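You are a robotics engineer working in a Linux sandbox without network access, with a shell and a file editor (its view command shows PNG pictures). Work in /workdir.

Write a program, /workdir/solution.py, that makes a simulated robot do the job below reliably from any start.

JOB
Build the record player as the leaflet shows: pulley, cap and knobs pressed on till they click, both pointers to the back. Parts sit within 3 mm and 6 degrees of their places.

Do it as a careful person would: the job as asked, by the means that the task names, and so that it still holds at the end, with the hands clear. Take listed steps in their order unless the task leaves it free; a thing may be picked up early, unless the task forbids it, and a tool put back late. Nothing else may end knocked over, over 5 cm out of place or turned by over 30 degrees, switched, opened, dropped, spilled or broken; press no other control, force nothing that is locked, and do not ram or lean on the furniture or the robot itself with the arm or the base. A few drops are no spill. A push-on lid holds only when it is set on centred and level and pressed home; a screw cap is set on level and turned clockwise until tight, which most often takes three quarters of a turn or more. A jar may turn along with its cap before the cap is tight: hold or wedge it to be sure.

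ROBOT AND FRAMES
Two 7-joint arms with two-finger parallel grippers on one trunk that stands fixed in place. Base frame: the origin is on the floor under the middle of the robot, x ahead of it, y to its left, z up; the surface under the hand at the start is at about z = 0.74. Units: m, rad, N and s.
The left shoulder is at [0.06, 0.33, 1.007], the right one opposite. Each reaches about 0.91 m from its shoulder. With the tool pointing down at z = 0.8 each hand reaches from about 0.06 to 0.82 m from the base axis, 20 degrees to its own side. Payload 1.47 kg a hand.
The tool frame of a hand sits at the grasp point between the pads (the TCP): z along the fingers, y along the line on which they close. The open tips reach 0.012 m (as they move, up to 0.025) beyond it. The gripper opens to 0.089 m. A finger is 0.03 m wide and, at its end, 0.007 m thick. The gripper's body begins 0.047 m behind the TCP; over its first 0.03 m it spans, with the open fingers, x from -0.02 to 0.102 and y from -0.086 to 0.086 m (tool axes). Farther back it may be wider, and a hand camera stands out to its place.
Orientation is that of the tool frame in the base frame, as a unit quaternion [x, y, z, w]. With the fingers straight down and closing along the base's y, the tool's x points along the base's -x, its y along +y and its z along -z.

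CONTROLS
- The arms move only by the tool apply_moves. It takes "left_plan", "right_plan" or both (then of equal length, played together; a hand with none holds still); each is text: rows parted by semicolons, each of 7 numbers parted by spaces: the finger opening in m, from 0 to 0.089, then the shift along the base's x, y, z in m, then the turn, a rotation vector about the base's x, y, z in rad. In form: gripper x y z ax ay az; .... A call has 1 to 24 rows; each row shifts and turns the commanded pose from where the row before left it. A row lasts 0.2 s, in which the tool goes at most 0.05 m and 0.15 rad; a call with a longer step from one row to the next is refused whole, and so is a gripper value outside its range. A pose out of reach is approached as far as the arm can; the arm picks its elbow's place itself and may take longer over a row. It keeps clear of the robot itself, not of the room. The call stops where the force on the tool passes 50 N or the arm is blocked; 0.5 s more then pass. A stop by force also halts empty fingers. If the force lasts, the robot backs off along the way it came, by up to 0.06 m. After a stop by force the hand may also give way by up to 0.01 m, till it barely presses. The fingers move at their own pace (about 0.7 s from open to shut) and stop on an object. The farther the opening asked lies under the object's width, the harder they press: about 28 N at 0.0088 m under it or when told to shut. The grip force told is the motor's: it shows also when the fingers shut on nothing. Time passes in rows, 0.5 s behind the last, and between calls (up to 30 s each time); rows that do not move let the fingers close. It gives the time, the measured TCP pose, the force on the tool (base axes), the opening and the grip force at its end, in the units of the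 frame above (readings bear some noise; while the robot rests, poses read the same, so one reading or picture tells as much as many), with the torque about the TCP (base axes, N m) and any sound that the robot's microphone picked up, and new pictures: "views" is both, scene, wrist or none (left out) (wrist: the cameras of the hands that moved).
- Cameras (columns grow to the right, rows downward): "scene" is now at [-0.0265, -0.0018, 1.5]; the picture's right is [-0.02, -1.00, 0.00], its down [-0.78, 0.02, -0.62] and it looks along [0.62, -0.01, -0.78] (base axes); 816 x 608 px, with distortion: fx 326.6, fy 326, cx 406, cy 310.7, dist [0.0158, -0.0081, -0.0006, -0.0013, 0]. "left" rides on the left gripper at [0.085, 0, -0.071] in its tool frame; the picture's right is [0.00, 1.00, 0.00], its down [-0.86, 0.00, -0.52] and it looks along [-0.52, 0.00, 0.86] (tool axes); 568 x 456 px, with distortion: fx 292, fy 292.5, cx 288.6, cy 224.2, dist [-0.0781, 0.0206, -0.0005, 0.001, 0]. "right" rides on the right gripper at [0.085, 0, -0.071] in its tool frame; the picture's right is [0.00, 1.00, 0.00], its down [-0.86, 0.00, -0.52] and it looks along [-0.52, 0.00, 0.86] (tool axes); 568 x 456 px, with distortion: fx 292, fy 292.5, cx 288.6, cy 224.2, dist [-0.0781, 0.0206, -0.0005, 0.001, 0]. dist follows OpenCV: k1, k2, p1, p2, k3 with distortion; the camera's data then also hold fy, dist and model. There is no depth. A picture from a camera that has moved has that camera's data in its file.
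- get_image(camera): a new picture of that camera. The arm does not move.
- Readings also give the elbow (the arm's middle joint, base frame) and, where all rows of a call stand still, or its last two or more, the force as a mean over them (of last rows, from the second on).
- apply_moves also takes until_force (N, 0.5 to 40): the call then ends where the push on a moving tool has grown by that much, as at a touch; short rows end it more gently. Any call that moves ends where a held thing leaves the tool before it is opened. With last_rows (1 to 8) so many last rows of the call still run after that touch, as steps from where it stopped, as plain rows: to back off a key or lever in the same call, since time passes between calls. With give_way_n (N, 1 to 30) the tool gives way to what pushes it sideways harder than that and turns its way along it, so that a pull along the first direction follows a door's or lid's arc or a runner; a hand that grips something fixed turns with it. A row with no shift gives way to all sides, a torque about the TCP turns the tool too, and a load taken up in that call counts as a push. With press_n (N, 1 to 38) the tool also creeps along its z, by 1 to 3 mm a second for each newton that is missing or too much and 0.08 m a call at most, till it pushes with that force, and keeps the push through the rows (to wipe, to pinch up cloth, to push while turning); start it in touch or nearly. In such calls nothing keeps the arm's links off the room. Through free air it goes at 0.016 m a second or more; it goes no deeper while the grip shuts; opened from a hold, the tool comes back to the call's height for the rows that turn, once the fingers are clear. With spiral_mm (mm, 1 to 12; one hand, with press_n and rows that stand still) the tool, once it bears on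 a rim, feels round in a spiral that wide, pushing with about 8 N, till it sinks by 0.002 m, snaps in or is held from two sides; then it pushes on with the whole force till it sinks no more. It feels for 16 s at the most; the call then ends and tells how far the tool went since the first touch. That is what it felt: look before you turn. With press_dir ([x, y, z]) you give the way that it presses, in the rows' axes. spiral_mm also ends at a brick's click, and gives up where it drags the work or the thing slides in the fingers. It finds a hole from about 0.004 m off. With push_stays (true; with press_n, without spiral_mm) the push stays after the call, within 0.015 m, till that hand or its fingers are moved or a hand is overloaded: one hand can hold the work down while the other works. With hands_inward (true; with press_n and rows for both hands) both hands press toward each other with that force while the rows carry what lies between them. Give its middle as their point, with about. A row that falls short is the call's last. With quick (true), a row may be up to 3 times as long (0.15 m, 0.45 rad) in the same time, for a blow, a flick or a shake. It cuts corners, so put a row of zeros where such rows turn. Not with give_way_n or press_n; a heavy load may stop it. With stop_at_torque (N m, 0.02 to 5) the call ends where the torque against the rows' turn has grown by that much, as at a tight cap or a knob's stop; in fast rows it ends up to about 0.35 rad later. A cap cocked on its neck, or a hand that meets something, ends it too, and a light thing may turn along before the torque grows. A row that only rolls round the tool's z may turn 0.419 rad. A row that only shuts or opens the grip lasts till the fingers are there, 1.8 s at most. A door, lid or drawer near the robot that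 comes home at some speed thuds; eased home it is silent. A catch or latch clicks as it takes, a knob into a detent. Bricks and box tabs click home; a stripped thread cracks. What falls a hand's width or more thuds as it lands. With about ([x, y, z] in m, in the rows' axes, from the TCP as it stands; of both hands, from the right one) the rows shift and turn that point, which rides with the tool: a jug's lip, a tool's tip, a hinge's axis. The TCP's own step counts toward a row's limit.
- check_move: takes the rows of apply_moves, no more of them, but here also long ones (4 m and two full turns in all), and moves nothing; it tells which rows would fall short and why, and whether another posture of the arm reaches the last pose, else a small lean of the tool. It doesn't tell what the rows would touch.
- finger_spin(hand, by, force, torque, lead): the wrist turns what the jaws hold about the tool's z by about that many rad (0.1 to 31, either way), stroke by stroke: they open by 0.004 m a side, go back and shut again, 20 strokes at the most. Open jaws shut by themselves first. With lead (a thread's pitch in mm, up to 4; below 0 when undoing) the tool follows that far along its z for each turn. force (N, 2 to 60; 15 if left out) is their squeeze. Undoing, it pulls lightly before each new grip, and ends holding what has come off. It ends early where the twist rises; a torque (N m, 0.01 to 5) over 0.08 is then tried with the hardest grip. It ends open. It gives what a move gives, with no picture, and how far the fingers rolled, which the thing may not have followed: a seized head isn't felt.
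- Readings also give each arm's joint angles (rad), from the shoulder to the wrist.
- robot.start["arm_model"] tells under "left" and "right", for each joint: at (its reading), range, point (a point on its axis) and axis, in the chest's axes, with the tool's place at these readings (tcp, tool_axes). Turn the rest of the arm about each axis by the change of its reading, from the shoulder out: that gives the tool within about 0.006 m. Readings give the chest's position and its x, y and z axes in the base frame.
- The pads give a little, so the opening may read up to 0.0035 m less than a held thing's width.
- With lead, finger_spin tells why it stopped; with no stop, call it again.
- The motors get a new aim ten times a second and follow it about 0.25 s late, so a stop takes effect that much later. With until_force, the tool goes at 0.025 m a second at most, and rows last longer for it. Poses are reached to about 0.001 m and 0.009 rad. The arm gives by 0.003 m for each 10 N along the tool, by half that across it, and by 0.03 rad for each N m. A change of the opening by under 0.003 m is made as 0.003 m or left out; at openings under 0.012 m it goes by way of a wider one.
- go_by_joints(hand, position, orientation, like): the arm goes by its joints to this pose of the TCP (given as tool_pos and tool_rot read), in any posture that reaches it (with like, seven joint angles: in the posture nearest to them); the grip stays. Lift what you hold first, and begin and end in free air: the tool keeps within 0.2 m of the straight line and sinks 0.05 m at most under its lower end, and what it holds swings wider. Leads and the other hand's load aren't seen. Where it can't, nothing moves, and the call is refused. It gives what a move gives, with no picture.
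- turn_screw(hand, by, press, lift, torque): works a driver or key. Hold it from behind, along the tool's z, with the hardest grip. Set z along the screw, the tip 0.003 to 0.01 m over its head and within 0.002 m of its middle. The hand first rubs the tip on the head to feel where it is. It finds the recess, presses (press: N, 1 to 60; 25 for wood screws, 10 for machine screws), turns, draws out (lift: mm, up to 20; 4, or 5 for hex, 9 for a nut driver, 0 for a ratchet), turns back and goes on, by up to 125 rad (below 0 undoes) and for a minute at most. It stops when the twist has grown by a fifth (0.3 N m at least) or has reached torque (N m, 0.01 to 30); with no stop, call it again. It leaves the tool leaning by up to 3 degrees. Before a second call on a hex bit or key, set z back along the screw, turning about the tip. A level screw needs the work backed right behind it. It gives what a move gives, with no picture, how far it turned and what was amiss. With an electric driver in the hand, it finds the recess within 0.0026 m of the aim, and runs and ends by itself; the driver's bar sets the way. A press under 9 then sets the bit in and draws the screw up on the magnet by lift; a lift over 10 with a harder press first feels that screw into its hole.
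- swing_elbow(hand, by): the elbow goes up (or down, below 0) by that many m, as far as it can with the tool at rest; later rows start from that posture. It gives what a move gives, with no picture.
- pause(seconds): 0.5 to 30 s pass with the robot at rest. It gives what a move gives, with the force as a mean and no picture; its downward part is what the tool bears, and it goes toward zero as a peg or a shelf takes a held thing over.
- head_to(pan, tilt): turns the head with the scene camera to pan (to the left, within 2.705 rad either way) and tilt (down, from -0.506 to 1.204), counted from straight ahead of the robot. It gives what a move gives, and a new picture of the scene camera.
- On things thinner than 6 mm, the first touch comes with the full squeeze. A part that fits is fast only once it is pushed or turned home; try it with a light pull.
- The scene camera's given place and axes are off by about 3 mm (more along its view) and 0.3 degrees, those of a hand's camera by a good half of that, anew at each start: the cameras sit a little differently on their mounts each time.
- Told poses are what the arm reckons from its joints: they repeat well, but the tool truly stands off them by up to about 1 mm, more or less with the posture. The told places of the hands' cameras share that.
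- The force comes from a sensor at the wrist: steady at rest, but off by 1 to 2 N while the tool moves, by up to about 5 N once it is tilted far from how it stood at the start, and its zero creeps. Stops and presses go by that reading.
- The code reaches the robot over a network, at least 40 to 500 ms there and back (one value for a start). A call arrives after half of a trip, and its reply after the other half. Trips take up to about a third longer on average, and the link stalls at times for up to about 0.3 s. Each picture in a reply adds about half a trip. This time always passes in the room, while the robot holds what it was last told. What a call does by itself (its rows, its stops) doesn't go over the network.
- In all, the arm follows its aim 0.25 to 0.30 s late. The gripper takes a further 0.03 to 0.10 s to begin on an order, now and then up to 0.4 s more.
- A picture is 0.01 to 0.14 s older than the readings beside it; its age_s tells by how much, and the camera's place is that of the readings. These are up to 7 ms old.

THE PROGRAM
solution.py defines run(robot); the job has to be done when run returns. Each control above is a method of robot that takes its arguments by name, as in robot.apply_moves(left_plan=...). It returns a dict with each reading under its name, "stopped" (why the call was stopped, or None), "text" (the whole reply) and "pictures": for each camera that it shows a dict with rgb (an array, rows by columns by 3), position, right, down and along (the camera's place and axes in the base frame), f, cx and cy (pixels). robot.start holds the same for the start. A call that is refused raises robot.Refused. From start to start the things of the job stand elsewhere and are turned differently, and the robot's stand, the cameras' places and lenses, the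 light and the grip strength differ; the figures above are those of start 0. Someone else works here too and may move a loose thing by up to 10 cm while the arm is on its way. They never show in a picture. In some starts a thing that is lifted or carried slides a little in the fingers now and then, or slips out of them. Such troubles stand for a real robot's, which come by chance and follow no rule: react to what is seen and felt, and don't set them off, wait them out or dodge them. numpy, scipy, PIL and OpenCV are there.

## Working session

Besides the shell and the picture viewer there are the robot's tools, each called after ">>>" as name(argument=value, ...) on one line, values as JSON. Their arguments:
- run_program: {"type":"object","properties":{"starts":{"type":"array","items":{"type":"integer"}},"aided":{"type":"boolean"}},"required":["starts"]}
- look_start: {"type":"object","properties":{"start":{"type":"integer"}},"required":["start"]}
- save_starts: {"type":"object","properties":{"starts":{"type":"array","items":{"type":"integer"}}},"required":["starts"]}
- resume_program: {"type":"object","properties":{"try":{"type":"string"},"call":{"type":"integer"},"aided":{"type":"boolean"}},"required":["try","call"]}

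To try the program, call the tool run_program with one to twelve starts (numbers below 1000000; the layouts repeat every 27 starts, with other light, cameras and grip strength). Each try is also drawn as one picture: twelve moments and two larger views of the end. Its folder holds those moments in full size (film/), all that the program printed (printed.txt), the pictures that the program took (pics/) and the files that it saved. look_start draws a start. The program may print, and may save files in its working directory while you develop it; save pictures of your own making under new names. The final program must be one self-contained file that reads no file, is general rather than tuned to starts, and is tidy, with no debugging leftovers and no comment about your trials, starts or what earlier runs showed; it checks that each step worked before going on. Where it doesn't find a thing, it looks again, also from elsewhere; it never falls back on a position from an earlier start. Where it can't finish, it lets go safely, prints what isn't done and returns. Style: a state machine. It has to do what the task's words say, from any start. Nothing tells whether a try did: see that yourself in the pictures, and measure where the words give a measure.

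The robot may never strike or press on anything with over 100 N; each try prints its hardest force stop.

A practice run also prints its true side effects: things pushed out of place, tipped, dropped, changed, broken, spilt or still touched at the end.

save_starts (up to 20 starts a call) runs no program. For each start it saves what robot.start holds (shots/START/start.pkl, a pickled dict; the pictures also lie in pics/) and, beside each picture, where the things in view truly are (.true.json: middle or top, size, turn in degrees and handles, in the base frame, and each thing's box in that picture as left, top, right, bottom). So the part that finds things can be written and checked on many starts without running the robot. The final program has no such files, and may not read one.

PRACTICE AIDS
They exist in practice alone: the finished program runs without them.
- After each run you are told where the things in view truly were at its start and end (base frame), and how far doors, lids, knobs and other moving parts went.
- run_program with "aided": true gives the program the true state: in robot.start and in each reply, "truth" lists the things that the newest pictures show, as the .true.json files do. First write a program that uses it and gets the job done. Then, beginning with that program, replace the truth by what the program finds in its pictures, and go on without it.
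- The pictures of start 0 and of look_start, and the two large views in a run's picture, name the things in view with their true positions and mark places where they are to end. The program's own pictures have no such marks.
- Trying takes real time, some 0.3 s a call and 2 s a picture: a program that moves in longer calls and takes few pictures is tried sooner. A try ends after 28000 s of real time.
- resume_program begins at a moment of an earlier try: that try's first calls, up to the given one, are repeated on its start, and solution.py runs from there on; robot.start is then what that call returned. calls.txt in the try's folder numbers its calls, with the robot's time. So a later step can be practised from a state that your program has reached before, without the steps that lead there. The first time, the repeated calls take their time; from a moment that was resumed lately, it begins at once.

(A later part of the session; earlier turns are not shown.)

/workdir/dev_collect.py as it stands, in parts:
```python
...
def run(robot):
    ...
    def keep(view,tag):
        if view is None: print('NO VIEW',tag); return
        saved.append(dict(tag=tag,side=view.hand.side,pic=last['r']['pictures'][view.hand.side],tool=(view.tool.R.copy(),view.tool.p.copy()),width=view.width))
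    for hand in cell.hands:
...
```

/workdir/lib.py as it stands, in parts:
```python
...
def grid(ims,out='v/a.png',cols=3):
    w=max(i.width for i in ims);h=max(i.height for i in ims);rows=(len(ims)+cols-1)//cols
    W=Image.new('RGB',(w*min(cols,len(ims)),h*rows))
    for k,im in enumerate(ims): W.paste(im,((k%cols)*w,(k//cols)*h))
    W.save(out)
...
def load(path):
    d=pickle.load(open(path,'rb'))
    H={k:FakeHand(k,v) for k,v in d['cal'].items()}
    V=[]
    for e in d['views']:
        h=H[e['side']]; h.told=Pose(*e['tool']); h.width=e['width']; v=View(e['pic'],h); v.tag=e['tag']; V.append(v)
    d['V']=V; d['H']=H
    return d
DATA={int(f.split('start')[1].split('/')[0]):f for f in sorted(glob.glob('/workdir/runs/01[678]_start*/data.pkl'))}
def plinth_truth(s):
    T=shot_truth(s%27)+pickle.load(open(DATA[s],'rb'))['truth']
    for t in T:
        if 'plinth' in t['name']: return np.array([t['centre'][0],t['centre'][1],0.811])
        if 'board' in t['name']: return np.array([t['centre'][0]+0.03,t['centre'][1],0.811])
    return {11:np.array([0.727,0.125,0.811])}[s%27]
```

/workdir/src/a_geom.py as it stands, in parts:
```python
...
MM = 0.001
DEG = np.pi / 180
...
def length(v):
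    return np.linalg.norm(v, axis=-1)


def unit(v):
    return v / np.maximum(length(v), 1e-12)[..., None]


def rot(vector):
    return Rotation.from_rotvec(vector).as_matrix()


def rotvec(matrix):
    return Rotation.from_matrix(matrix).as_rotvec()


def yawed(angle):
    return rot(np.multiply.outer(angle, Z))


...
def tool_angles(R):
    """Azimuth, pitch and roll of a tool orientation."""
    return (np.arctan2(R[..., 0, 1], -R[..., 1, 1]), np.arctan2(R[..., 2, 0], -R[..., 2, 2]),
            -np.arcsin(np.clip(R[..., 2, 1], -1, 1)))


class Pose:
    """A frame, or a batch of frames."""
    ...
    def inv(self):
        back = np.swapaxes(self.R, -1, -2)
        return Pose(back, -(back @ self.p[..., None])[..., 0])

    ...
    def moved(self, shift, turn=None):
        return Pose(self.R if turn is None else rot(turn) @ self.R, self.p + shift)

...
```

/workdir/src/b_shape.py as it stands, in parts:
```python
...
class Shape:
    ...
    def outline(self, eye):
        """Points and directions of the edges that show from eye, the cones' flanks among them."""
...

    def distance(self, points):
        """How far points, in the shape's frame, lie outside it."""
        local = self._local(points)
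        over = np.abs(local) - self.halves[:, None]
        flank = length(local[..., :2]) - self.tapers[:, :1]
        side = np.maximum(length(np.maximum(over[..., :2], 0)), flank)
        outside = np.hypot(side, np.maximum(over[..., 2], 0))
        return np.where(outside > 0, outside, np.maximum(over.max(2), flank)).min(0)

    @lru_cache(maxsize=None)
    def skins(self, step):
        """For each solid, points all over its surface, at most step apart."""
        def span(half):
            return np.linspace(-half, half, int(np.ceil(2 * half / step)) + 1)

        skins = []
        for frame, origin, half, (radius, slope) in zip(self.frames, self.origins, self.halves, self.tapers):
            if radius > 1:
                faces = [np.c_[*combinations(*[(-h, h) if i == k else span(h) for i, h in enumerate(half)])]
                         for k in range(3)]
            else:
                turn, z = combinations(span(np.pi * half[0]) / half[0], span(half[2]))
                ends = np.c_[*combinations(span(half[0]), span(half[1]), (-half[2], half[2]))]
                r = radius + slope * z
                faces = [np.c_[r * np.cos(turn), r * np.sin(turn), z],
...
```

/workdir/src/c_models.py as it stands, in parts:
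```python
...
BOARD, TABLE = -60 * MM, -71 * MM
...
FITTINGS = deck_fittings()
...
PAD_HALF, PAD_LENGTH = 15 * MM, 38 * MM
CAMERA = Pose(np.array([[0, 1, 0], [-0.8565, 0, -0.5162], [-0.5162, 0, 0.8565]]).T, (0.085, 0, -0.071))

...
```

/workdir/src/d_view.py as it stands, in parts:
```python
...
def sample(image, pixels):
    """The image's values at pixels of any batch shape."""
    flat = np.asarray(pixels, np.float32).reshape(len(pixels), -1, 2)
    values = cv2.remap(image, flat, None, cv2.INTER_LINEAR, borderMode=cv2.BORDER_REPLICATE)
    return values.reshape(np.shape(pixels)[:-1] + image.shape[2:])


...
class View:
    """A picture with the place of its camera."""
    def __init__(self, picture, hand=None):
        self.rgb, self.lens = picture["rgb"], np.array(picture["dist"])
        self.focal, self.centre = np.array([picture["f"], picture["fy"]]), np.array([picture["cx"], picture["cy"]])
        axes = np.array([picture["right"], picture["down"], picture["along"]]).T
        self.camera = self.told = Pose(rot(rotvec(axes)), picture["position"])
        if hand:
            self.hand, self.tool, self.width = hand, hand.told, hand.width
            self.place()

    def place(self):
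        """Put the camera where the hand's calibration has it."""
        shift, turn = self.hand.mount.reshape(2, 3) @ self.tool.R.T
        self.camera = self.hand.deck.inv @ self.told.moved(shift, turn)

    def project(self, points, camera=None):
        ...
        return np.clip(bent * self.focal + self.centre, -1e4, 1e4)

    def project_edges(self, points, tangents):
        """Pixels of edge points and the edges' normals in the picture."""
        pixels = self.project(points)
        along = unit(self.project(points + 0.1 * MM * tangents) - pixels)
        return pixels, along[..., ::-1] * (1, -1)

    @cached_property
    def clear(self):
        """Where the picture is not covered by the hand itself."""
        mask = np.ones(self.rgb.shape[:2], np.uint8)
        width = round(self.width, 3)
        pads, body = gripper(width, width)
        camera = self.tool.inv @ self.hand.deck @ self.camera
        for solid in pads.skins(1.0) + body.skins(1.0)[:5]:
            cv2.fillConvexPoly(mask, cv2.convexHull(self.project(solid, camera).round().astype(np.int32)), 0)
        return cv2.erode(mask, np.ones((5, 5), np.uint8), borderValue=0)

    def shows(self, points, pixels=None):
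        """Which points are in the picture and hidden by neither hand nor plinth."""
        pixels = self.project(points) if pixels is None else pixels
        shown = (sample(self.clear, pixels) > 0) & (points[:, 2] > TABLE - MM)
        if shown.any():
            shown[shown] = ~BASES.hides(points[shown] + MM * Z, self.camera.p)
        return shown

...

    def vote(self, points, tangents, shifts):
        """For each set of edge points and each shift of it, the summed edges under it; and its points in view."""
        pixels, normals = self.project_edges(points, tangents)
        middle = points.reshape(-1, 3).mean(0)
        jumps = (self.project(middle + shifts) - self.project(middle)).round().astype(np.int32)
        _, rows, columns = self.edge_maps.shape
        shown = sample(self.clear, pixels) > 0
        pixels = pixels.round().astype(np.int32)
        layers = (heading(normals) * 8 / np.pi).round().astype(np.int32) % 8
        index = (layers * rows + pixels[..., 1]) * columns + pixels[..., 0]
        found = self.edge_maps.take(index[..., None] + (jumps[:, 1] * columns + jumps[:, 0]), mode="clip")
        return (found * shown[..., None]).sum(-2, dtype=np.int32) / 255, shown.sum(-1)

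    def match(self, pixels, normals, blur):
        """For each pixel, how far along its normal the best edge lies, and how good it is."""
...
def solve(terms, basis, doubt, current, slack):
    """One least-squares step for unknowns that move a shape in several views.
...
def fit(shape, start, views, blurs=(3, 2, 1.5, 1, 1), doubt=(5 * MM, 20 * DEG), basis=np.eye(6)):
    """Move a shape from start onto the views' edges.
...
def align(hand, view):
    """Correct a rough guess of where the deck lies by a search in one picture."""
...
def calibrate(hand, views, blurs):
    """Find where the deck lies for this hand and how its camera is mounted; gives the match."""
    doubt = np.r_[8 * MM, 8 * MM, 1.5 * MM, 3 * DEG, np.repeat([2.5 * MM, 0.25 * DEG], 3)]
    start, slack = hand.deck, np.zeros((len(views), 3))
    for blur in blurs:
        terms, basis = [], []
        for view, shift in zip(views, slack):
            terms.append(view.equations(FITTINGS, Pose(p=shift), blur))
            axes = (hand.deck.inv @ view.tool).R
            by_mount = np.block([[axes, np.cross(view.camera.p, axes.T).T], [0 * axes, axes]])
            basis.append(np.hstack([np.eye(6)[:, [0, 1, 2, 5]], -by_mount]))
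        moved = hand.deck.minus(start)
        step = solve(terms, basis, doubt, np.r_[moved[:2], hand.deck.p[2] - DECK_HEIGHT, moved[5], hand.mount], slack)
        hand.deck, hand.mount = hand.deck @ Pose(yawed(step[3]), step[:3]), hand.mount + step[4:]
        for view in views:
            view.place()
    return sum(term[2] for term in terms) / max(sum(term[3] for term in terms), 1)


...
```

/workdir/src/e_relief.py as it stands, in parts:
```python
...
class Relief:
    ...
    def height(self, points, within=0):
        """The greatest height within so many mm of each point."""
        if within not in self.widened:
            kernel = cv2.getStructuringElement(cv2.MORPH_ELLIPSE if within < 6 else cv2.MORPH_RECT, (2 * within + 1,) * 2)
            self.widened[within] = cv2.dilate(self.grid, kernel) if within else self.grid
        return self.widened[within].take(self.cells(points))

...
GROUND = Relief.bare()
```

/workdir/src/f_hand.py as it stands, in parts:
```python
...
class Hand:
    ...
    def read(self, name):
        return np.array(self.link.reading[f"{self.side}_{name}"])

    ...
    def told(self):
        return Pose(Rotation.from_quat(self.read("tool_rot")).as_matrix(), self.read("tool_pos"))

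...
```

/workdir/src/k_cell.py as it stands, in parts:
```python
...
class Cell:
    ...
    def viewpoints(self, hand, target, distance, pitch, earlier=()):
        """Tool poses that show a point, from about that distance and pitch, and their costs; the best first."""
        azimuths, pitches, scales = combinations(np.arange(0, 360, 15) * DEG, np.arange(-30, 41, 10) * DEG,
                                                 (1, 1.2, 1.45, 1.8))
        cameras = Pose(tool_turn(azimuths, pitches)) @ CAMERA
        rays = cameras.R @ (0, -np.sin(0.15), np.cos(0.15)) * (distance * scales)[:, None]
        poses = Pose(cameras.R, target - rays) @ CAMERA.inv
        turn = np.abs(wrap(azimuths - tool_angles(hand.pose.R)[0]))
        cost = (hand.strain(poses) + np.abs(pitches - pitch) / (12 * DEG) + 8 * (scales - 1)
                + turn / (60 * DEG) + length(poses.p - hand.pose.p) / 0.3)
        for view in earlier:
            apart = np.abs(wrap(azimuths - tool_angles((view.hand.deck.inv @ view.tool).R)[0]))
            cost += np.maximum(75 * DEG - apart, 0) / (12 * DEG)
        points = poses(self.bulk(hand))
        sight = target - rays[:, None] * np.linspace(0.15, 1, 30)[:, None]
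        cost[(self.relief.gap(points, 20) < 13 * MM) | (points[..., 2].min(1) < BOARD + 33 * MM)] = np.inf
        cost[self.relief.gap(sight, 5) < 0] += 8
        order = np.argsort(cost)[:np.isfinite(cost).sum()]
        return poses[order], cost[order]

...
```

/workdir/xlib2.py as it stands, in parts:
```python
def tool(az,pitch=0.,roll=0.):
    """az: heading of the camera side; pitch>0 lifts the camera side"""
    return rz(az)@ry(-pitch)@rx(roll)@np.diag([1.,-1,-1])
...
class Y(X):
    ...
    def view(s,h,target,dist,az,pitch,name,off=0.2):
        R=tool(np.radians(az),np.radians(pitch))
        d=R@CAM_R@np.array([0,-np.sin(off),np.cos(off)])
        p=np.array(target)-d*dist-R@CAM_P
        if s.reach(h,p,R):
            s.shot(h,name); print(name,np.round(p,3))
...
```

```bash
cd /workdir && cat > t5.py <<'EOF'
from lib import *
from scipy.optimize import least_squares
views=[]
for s,f in DATA.items():
    d=load(f)
    for side in('left','right'):
        V=[v for v in d['V'] if v.hand.side==side]
        v=V[0]; pic=[e['pic'] for e in d['views'] if e['side']==side][0]
        m=dict(pic); m['rgb']=np.mean([v.rgb for v in V],0).astype(np.float32)
        w=View(m); w.s=s; w.side=side; w.mount=np.zeros(6); w.old=d['H'][side].mount; w.gradient; w.rgb=None; views.append(w)
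CAM=Pose(rot(rotvec(CAMERA.R)),CAMERA.p)
def lines(P):
    a,b,c,c2,dd,e=P; inner=44.4; L=[]
    for sd in(-1,1):
        L+= [((a,sd*inner,-22),(a,sd*inner,7)),((-12,sd*inner,b),(11,sd*inner,b)),((15,sd*(inner+c),2.5),(15,sd*(inner+c),10.5)),((15,sd*(inner+c2),-19),(15,sd*(inner+c2),-1)),((15,sd*(inner+3.3),dd),(15,sd*(inner+6),dd))]
    pts=[];tan=[];idx=[]
    for k,(p,q) in enumerate(L):
        p,q=np.array(p,float),np.array(q,float); n=[20,15,6,12,3][k%5]
        pts.append(p+np.linspace(0,1,n)[:,None]*(q-p)); tan+= [unit(q-p)]*n; idx+=[k]*n
    return np.vstack(pts)*MM,np.array(tan),np.array(idx)
P=np.array([-15,12,7,7.6,12.5,0.])
def setcam(w): w.camera=CAM.moved(w.mount[:3],w.mount[3:])
for it,blur in enumerate((5,4,3,2,1.5,1,1,1)):
    pts,tan,idx=lines(P); obs=[]
    for w in views:
        setcam(w); px,n=w.project_edges(pts,tan); off,worth=w.match(px,n,blur); obs.append((px+off[:,None]*n,n,np.sqrt(worth)))
    def res_one(w,o,pts,m):
        w.mount=m; setcam(w); return np.r_[((w.project(pts)-o[0])*o[1]).sum(1)*o[2]/0.5,m/np.repeat([1.6e-3,0.17*DEG],3)]
    for rep in range(3):
        H=np.zeros((5,5));g=np.zeros(5)
        pts=lines(P)[0]
        for w,o in zip(views,obs):
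            m=w.mount.copy(); r=res_one(w,o,pts,m)
            Jm=np.array([(res_one(w,o,pts,m+1e-6*e)-r)/1e-6 for e in np.eye(6)]).T
            Jp=np.array([(res_one(w,o,lines(P+1e-3*e)[0],m)-r)/1e-3 for e in np.eye(6)[:5]]).T
            Q=np.eye(len(r))-Jm@np.linalg.pinv(Jm); H+=Jp.T@Q@Jp; g+=Jp.T@Q@r; w.tmp=(m,r,Jm,Jp)
        st=-np.linalg.solve(H+1e-3*np.eye(5),g); P[:5]+=st
        for w in views:
            m,r,Jm,Jp=w.tmp; w.mount=m-np.linalg.pinv(Jm)@(r+Jp@st)
    R=np.array([res_one(w,o,lines(P)[0],w.mount)[:-6]*0.5 for w,o in zip(views,obs)])
    print(blur,P,R.std(),np.mean([o[2] for o in obs]))
print([R[:,idx==k].mean().round(2) for k in range(10)]); print(R.mean(0).round(2))
M=np.array([w.mount for w in views])*1e3; O=np.array([w.old for w in views])*1e3
print(M.mean(0),M.std(0)); print((M-O).mean(0),(M-O).std(0))
for w,m,o in list(zip(views,M,O))[:8]: print(w.s,w.side,m.round(2),o.round(2))
pickle.dump({(w.s,w.side):w.mount for w in views},open('fm.pkl','wb'))
EOF
time python3 t5.py
```

```text
5 [-16.0541  11.6306   6.0729   6.7417   9.6588   0.    ] 0.9565520550136041 0.8698017620279573
4 [-18.3237  10.8683   4.5374   5.091    6.2806   0.    ] 0.7449004132406393 0.954345128699358
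3 [-16.5837  10.4593   5.8604   6.3274   8.0795   0.    ] 0.696570117632331 0.867462719572568
2 [-14.3446  10.7652   7.5687   8.0733  10.7933   0.    ] 0.501817477431199 0.8916408988620473
1.5 [-13.7535  10.706    7.9854   8.6312  11.4049   0.    ] 0.41605039235569474 0.943746342240166
1 [-13.617   10.5008   8.0707   8.833   11.337    0.    ] 0.30497157841470424 0.9307292506397703
1 [-13.5325  10.4642   8.1266   8.9342  11.3954   0.    ] 0.2759458093471954 0.9348500538006768
1 [-13.5297  10.4356   8.1261   8.9477  11.3606   0.    ] 0.2619838699471237 0.9350908009840447
[np.float64(-0.01), np.float64(-0.01), np.float64(0.01), np.float64(0.14), np.float64(0.01), np.float64(-0.01), np.float64(-0.01), np.float64(0.01), np.float64(-0.09), np.float64(0.0)]
[ 0.11  0.08  0.08  0.07  0.05  0.03  0.04  0.01  0.02  0.02 -0.01 -0.04 -0.05 -0.06 -0.08 -0.09 -0.09 -0.09 -0.1  -0.12 -0.3   0.01  0.02  0.02 -0.01 -0.01 -0.01 -0.
  0.01 -0.01  0.    0.01  0.02  0.03  0.02  0.    0.01  0.   -0.03 -0.04  0.12 -0.16 -0.14 -0.13 -0.1  -0.09 -0.06 -0.08 -0.05  0.32  0.68  0.68  0.74 -0.04  0.03  0.03
 -0.11 -0.09 -0.1  -0.07 -0.06 -0.06 -0.04 -0.03 -0.04 -0.    0.01 -0.   -0.01  0.06  0.05  0.04  0.05  0.07  0.1   0.08  0.31 -0.01 -0.03 -0.03 -0.02 -0.04 -0.06 -0.06
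 -0.03 -0.05 -0.04 -0.02 -0.01 -0.01 -0.03  0.02  0.03  0.01  0.05  0.06 -0.1   0.23  0.22  0.22  0.18  0.15  0.14  0.16  0.12 -0.31 -0.7  -0.74 -0.7   0.03 -0.   -0.01]
[ 0.6428 -0.0226 -0.0163 -1.3399  1.2121  0.2643] [1.0007 0.8356 1.7911 4.3419 1.3663 3.0727]
[ 0.6042 -0.0444  0.1994  0.2993  2.118  -1.3244] [0.6591 0.3444 0.6036 4.0018 1.9333 4.0506]
11 left [-0.05 -1.14  0.44  0.63  0.33 -0.21] [-0.72 -1.31  0.39 -0.74 -0.75 -0.78]
11 right [ 0.57  0.05  1.    0.04  3.01 -0.46] [ 0.06 -0.47  0.17 -1.43  1.16 -2.9 ]
14 left [ 1.27 -0.31 -1.43  0.54  1.11 -2.06] [ 0.93 -0.03 -0.    1.69 -3.23  0.27]
14 right [  1.59  -0.23   5.2  -28.04  -2.48  19.86] [-3.44  0.73  4.31 -2.35 -1.44 -0.51]
108 left [-1.98  0.26  3.45 -1.84 -2.14 -0.48] [-2.89  0.63  2.49  0.13 -0.44  2.01]
108 right [ 0.69  0.64  2.54 -1.99  1.7   0.32] [ 0.45  0.96  2.43 -3.33 -1.5   6.54]
109 left [ 0.06 -0.35 -0.55 -1.41  0.26 -0.31] [-0.56 -0.18 -0.67 -1.5  -0.17  0.73]
109 right [ 0.73 -0.29 -2.71  1.76  0.33  0.21] [ 0.12 -0.46 -2.88  0.72 -1.47 -0.74]
real	0m6.738s
user	0m6.354s
sys	0m0.512s
```

```bash
cd /workdir && cat > t6.py <<'EOF'
from lib import *
CAM=Pose(rot(rotvec(CAMERA.R)),CAMERA.p)
out={}
for mode in('camera','tool'):
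  E=[];S=[]
  for s,f in DATA.items():
    d=load(f); T=plinth_truth(s)
    for side in('left','right'):
        V=[v for v in d['V'] if v.hand.side==side and v.tag=='cal']; h=d['H'][side]
        if mode=='tool':
            sh=np.mean([v.told.p-(v.tool@CAM).p for v in V],0); h.deck=h.deck.moved(-sh)
            for v in V: v.told=v.tool@CAM; v.place()
        q=calibrate(h,V,(3,2,1.5,1,1))
        sl=[fit(FITTINGS,Pose(),[v],blurs=(2,1.5,1,1),doubt=(2*MM,1e-5))[0].p for v in V]
        E.append(np.r_[(h.deck.p-T)*1e3,h.deck.yaw/DEG,h.mount*1e3,q]); S+=sl
  E=np.array(E); S=np.array(S)*1e3; out[mode]=E
  print(mode); print(' left',E[0::2].mean(0).round(2),E[0::2].std(0).round(2)); print(' right',E[1::2].mean(0).round(2),E[1::2].std(0).round(2)); print(' slack',S.std(0))
fm=pickle.load(open('fm.pkl','rb')); M=np.array([fm[s,side] for s in DATA for side in('left','right')])*1e3
for mode,E in out.items():
    D=np.delete(M-E[:,4:10],3,0); print(mode,D.mean(0).round(2),D.std(0).round(2))
EOF
time python3 t6.py
```

```text
camera
 left [-0.3   0.16 -0.8  -0.05 -0.22 -0.17 -0.48 -1.92 -0.21  0.34  0.69] [1.21 1.34 0.44 0.12 1.17 1.02 1.41 1.85 1.45 1.41 0.04]
 right [ 0.33  0.23  0.15 -0.15  0.27  0.23  0.09 -1.21 -1.64  2.61  0.65] [0.9  0.73 0.48 0.15 1.24 1.16 1.81 1.92 1.86 2.75 0.04]
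 slack [0.1315 0.1219 0.227 ]
tool
 left [-0.07  0.08 -0.12 -0.06 -0.2  -0.15  0.08 -1.51 -1.08  0.68  0.69] [0.33 0.47 0.43 0.15 1.15 1.05 1.35 1.88 1.56 1.75 0.04]
 right [ 0.33  0.16  0.13 -0.18  0.3   0.27  0.48 -1.4  -2.45  3.07  0.65] [0.53 0.59 0.48 0.11 1.24 1.13 1.84 1.81 1.78 2.52 0.04]
 slack [0.1189 0.1168 0.2467]
camera [ 0.53 -0.03  0.17  0.74  2.2  -1.64] [0.24 0.34 0.53 1.68 1.87 2.53]
tool [ 0.51 -0.07 -0.32  0.59  3.06 -2.05] [0.24 0.34 0.53 1.98 1.82 2.4 ]
real	0m33.198s
user	0m32.683s
sys	0m0.656s
```

```bash
cd /workdir && python3 - <<'EOF'
s=open('src/d_view.py').read()
s=s.replace('''        axes = np.array([picture["right"], picture["down"], picture["along"]]).T
        self.camera = self.told = Pose(rot(rotvec(axes)), picture["position"])
        if hand:
            self.hand, self.tool, self.width = hand, hand.told, hand.width
            self.place()

    def place(self):
        """Put the camera where the hand's calibration has it."""
        shift, turn = self.hand.mount.reshape(2, 3) @ self.tool.R.T
        self.camera = self.hand.deck.inv @ self.told.moved(shift, turn)
''','''        self.camera = Pose(np.array([picture["right"], picture["down"], picture["along"]]).T, picture["position"])
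        if hand:
            self.hand, self.told, self.width = hand, hand.told, hand.width
            self.place()

    def place(self):
        """Put tool and camera where the hand's calibration has them."""
        self.tool = self.hand.deck.inv @ self.told
        self.camera = self.tool @ CAMERA.moved(*self.hand.mount.reshape(2, 3))
''')
s=s.replace("camera = self.tool.inv @ self.hand.deck @ self.camera","camera = self.tool.inv @ self.camera")
s=s.replace("axes = (hand.deck.inv @ view.tool).R","axes = view.tool.R")
open('src/d_view.py','w').write(s)
s=open('src/k_cell.py').read()
s=s.replace("tool_angles((view.hand.deck.inv @ view.tool).R)","tool_angles(view.tool.R)")
open('src/k_cell.py','w').write(s)
s=open('src/c_models.py').read()
s=s.replace("CAMERA = Pose(np.array([[0, 1, 0], [-0.8565, 0, -0.5162], [-0.5162, 0, 0.8565]]).T, (0.085, 0, -0.071))","CAMERA = Pose(rot(-31.15 * DEG * Y) @ yawed(90 * DEG), (0.085, 0, -0.071))")
open('src/c_models.py','w').write(s)
s=open('dev_collect.py').read()
s=s.replace("view.tool.","view.told.")
open('dev_collect.py','w').write(s)
EOF
cat > t6.py <<'EOF'
from lib import *
print(CAMERA.R)
for s,f in DATA.items():
    d=load(f); raw=pickle.load(open(f,'rb'))
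    for side in('left','right'):
        V=[v for v in d['V'] if v.hand.side==side and v.tag=='cal']; h=d['H'][side]
        h.deck=Pose(p=plinth_truth(s)+[0.004,-0.005,0]); h.mount=np.zeros(6)
        for v in V: v.place()
        align(h,V[0]); calibrate(h,V[:1],(3,2,1.5))
        for v in V: v.place()
        q=calibrate(h,V,(5,4,3,2,2,1.5,1,1))
        print(s,side,((h.deck.p-plinth_truth(s))*1e3).round(1),round(q,2),end=' | ')
        raw['cal'][side]=(h.deck.R.copy(),h.deck.p.copy(),h.mount)
    print(); pickle.dump(raw,open(f,'wb'))
EOF
time python3 t6.py
cat > t7.py <<'EOF'
from lib import *
x,y=np.meshgrid(np.arange(0.3,-0.33,-0.002),np.arange(0.65,-0.65,-0.002),indexing='ij')
ims=[]
for s in (11,14,108,112,120,123,128,131,134):
    d=load(DATA[s]); P=np.dstack([x,y,0*x]); P[...,2]=np.where(GROUND.height(P)>0,TABLE,GROUND.height(P)); acc=np.zeros(x.shape+(3,)); best=np.zeros(x.shape); cnt=np.zeros(x.shape)
    for v in d['V']:
        if v.tag!='survey': continue
        px=v.project(P); ok=v.shows(P.reshape(-1,3)).reshape(x.shape); w=ok/length(P-v.camera.p); cnt+=ok
        m=w>best; acc[m]=sample(v.rgb,px)[m]; best=np.maximum(best,w)
    acc[cnt==1]*=(0.7,0.7,1)
    for xx in(-0.24,): acc[np.argmin(np.abs(x[:,0]-xx)),::4]=(255,0,255)
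    im=Image.fromarray(acc.astype(np.uint8)); ImageDraw.Draw(im).text((2,2),str(s),fill=(255,255,0)); ims.append(im)
grid(ims,'v/a.png',3)
EOF
python3 t7.py
```

```text
[[ 0.     -0.8558 -0.5173]
 [ 1.      0.      0.    ]
 [ 0.     -0.5173  0.8558]]
11 left [ 0.1 -0.3  0.5] 0.67 | 11 right [-0.   0.5 -0.2] 0.57 | 
14 left [ 0.9  0.3 -0.9] 0.74 | 14 right [ 0.2 -0.6  0.3] 0.63 | 
108 left [-0.   0.1  0.8] 0.69 | 108 right [0.1 2.  0.9] 0.65 | 
109 left [ 0.1 -0.1  0.2] 0.75 | 109 right [-0.3  0.6 -0.5] 0.64 | 
110 left [ 0.3  1.3 -0.6] 0.72 | 110 right [ 1.3 -0.6 -0.9] 0.59 | 
111 left [-0.4 -0.4 -0.2] 0.7 | 111 right [0.9 0.6 0.4] 0.54 | 
112 left [-0.1  0.5 -0.8] 0.61 | 112 right [-0.3  0.3 -0.4] 0.62 | 
113 left [-0.3 -0.2  0.4] 0.62 | 113 right [0.2 0.1 0.1] 0.66 | 
114 left [-0.   0.6 -0.2] 0.69 | 114 right [ 0.1  0.6 -0.4] 0.67 | 
115 left [ 0.6  0.3 -0.1] 0.74 | 115 right [ 0.5 -0.1  0.1] 0.69 | 
116 left [-0.4 -0.4  0.1] 0.69 | 116 right [ 0.7 -0.3  0.7] 0.66 | 
117 left [-0.1  0.3 -0.2] 0.71 | 117 right [1.5 0.4 0.3] 0.71 | 
118 left [-0.6  0.1 -0.2] 0.68 | 118 right [-0.2  0.5  0.6] 0.62 | 
120 left [-0.1  0.1  0.3] 0.73 | 120 right [ 0.1  0.6 -0.1] 0.7 | 
123 left [-0.3 -0.  -0.2] 0.63 | 123 right [0.2 0.3 0.4] 0.64 | 
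124 left [-0.4 -1.  -0.9] 0.69 | 124 right [-0.2  0.2  0.2] 0.61 | 
125 left [-0.  -0.1 -0.3] 0.72 | 125 right [ 0.1  0.2 -0.1] 0.65 | 
126 left [0.3 0.7 0.2] 0.67 | 126 right [0.  0.4 0.1] 0.56 | 
127 left [-0.2  0.5 -0.1] 0.63 | 127 right [1.1 0.3 0.5] 0.64 | 
128 left [0.3 0.3 0.4] 0.67 | 128 right [ 0.3 -0.3 -0.4] 0.71 | 
129 left [-0.1 -0.1 -0.3] 0.69 | 129 right [-0.  -0.9 -0.1] 0.68 | 
130 left [-0.1 -0.5 -0.6] 0.7 | 130 right [ 1.  -0.8 -0.5] 0.65 | 
131 left [-0.2  0.3  0.1] 0.71 | 131 right [0.2 0.2 0.3] 0.7 | 
132 left [-0.   0.3 -0.2] 0.61 | 132 right [0.4 0.3 0.2] 0.65 | 
133 left [-0.2  0.4 -0.1] 0.67 | 133 right [-0.5 -0.9  0.8] 0.65 | 
134 left [-0.6 -0.8 -0.4] 0.72 | 134 right [0.8 0.7 0.5] 0.63 | 
real	0m28.123s
user	0m26.044s
sys	0m1.891s
Traceback (most recent call last):
  File "/workdir/t7.py", line 8, in <module>
    px=v.project(P); ok=v.shows(P.reshape(-1,3)).reshape(x.shape); w=ok/length(P-v.camera.p); cnt+=ok
                        ~~~~~~~^^^^^^^^^^^^^^^^^
  File "/workdir/src/d_view.py", line 65, in shows
    shown = (sample(self.clear, pixels) > 0) & (points[:, 2] > TABLE - MM)
             ~~~~~~^^^^^^^^^^^^^^^^^^^^
  File "/workdir/src/d_view.py", line 8, in sample
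    values = cv2.remap(image, flat, None, cv2.INTER_LINEAR, borderMode=cv2.BORDER_REPLICATE)
cv2.error: OpenCV(4.12.0) /io/opencv/modules/imgproc/src/imgwarp.cpp:1713: error: (-215:Assertion failed) dst.cols < SHRT_MAX && dst.rows < SHRT_MAX && src.cols < SHRT_MAX && src.rows < SHRT_MAX in function 'remap'
```

View /workdir/v/a.png

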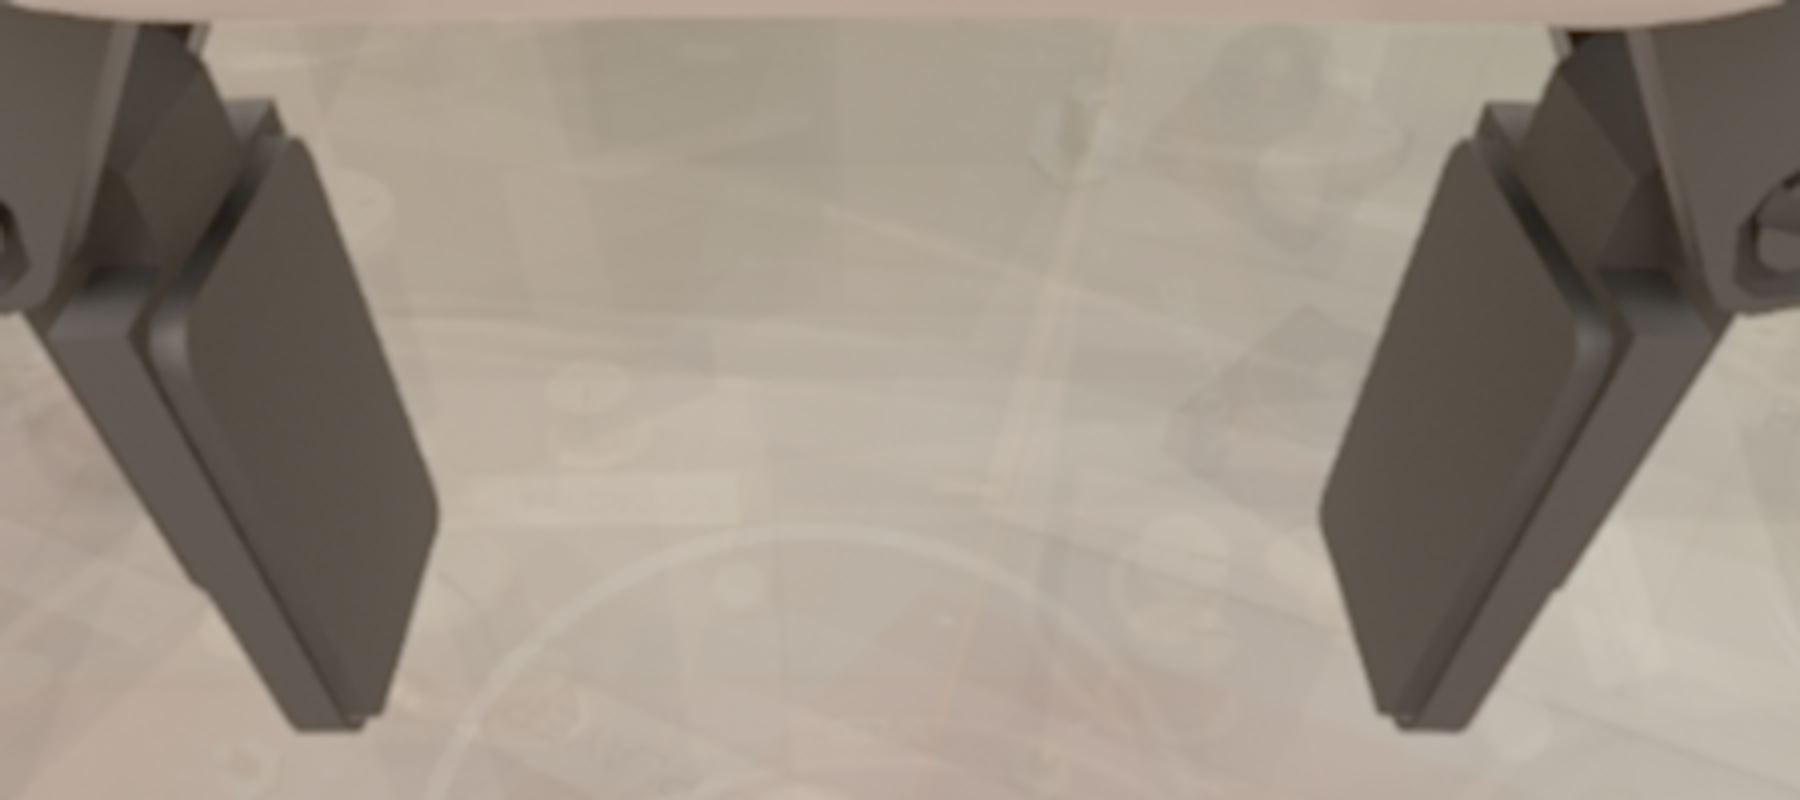

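```bash
cd /workdir && python3 - <<'EOF'
s=open('src/d_view.py').read()
s=s.replace('''    flat = np.asarray(pixels, np.float32).reshape(len(pixels), -1, 2)
    values = cv2.remap(image, flat, None, cv2.INTER_LINEAR, borderMode=cv2.BORDER_REPLICATE)
    return values.reshape(np.shape(pixels)[:-1] + image.shape[2:])
''','''    count = pixels.size // 2
    table = np.resize(pixels.astype(np.float32), (count // 256 + 1, 256, 2))
    values = cv2.remap(image, table, None, cv2.INTER_LINEAR, borderMode=cv2.BORDER_REPLICATE)
    return values.reshape((-1,) + image.shape[2:])[:count].reshape(pixels.shape[:-1] + image.shape[2:])
''')
open('src/d_view.py','w').write(s)
EOF
time python3 t7.py
```

```text
real	0m8.057s
user	0m14.629s
sys	0m0.172s
```

View /workdir/v/a.png

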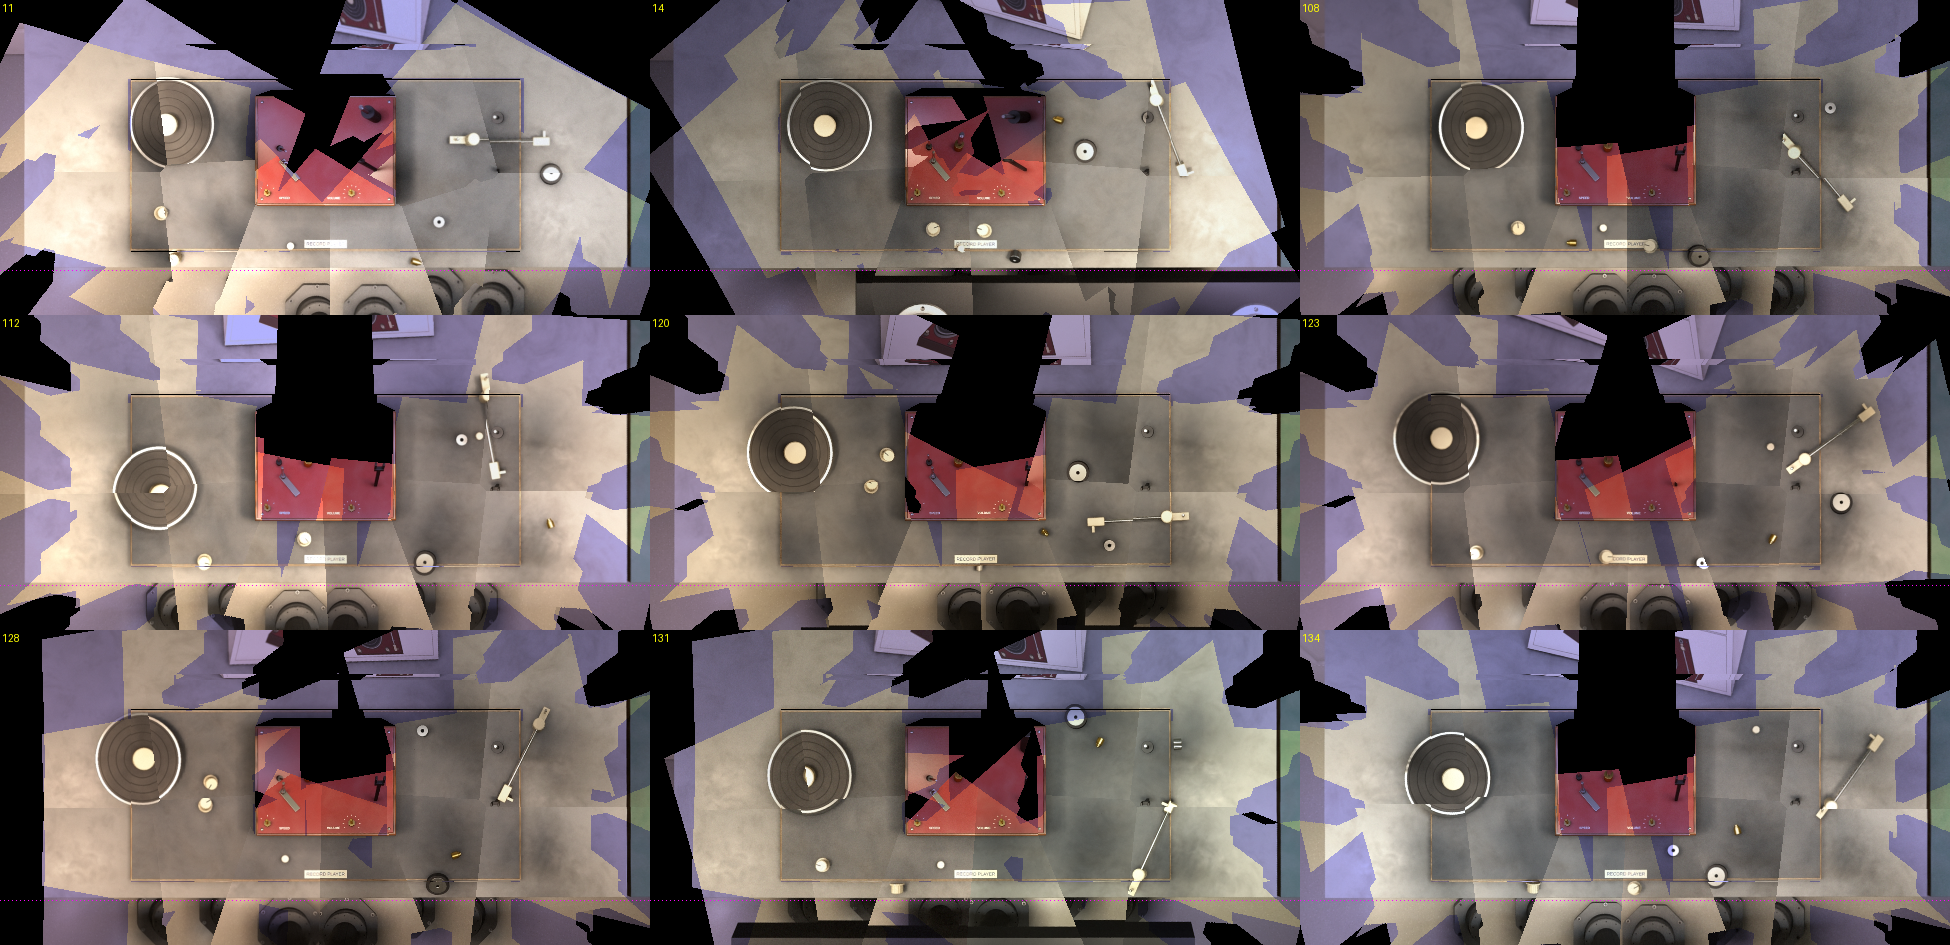

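```bash
cd /workdir && python3 - <<'EOF'
s=open('src/b_shape.py').read()
s=s.replace('''    def distance(self, points):''','''    @lru_cache(maxsize=None)
    def sketch(self, direction):
        """64 points of the outline, and their directions, as seen from afar."""
        points, tangents = self.outline(np.array(direction, float))
        picked = np.linspace(0, len(points) - 1, 64).round().astype(int)
        return np.array([points[picked], tangents[picked]])

    def distance(self, points):''')
open('src/b_shape.py','w').write(s)
s=open('src/d_view.py').read()
s=s.replace('''    def vote(self''','''    @cached_property
    def roundness(self):
        """How strongly edges of different directions gather round each pixel."""
        gx, gy = self.gradient
        tensor = np.dstack([(gx * gx).sum(2), (gx * gy).sum(2), (gy * gy).sum(2)])
        tensor *= (self.clear / (tensor[..., 0] + tensor[..., 2] + 0.07 ** 2))[..., None]
        spread = 6 * MM * self.focal[0] / max(self.camera.p[2] - BOARD, 0.1)
        xx, xy, yy = np.moveaxis(cv2.GaussianBlur(tensor, (0, 0), spread), 2, 0)
        return np.maximum(xx + yy - np.hypot(xx - yy, 2 * xy), 0) * np.float32(spread)

    def vote(self''')
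open('src/d_view.py','w').write(s)
EOF
cat > t7.py <<'EOF'
from lib import *
x,y=np.meshgrid(np.arange(0.2,-0.24,-0.002),np.arange(0.6,-0.6,-0.002),indexing='ij')
ims=[]
for s in (11,14,108,112,120,123,128,131,134):
    d=load(DATA[s]); P=np.dstack([x,y,0*x]); P[...,2]=GROUND.height(P)+0.009; acc=np.zeros(x.shape); cnt=np.zeros(x.shape)
    for v in d['V']:
        if v.tag!='survey': continue
        px=v.project(P); ok=v.shows(P.reshape(-1,3)).reshape(x.shape); w=ok/length(P-v.camera.p)**4*1e-2; cnt+=w
        acc+=w*sample(v.roundness,px)
    R=acc/(cnt+0.2)
    print(s,[(t['name'][:9],round(float(R[np.hypot(x-p[0],y-p[1])<0.012].max()),2)) for t in d['truth'] for p in [d['H']['left'].deck.inv(np.array(t['centre'],float))] if any(k in t['name'] for k in('idler','platter','arm','counterw','pulley','knob'))])
    im=Image.fromarray(np.clip(R*90,0,255).astype(np.uint8)).convert('RGB'); ImageDraw.Draw(im).text((2,2),str(s),fill=(255,255,0)); ims.append(im)
grid(ims,'v/a.png',3)
EOF
python3 t7.py
```

```text
11 [('idler whe', 1.78), ('platter', 0.44), ('pickup ar', 0.43), ('counterwe', 2.99), ('motor pul', 2.52), ('idler cap', 2.06), ('pointer k', 2.45), ('pointer k', 2.08)]
14 [('idler whe', 1.8), ('platter', 0.61), ('pickup ar', 0.41), ('counterwe', 3.28), ('motor pul', 3.12), ('idler cap', 2.72), ('pointer k', 2.77), ('pointer k', 2.84)]
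108 [('idler whe', 1.69), ('platter', 0.41), ('pickup ar', 1.16), ('counterwe', 2.78), ('motor pul', 2.06), ('idler cap', 2.39), ('pointer k', 2.96), ('pointer k', 2.92)]
112 [('idler whe', 1.69), ('platter', 0.49), ('pickup ar', 2.84), ('counterwe', 2.89), ('motor pul', 1.8), ('idler cap', 2.27), ('pointer k', 2.64), ('pointer k', 1.2), ('pointer k', 0.12)]
120 [('idler whe', 1.57), ('platter', 0.45), ('pickup ar', 0.4), ('counterwe', 2.68), ('motor pul', 2.31), ('idler cap', 3.05), ('pointer k', 3.05), ('pointer k', 3.06)]
123 [('idler whe', 1.83), ('platter', 0.45), ('pickup ar', 1.34), ('counterwe', 2.84), ('motor pul', 2.18), ('idler cap', 2.11), ('pointer k', 2.59), ('pointer k', 2.58)]
128 [('idler whe', 1.51), ('platter', 0.44), ('pickup ar', 1.1), ('counterwe', 2.47), ('motor pul', 2.34), ('idler cap', 2.37), ('pointer k', 2.7), ('pointer k', 2.88)]
131 [('idler whe', 1.71), ('platter', 0.67), ('pickup ar', 0.3), ('counterwe', 3.39), ('motor pul', 2.44), ('idler cap', 2.22), ('pointer k', 2.92), ('pointer k', 2.72), ('motor pul', 0.11)]
134 [('idler whe', 1.86), ('platter', 0.5), ('pickup ar', 0.7), ('counterwe', 3.13), ('motor pul', 2.17), ('idler cap', 2.35), ('pointer k', 2.6), ('pointer k', 2.5)]
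```

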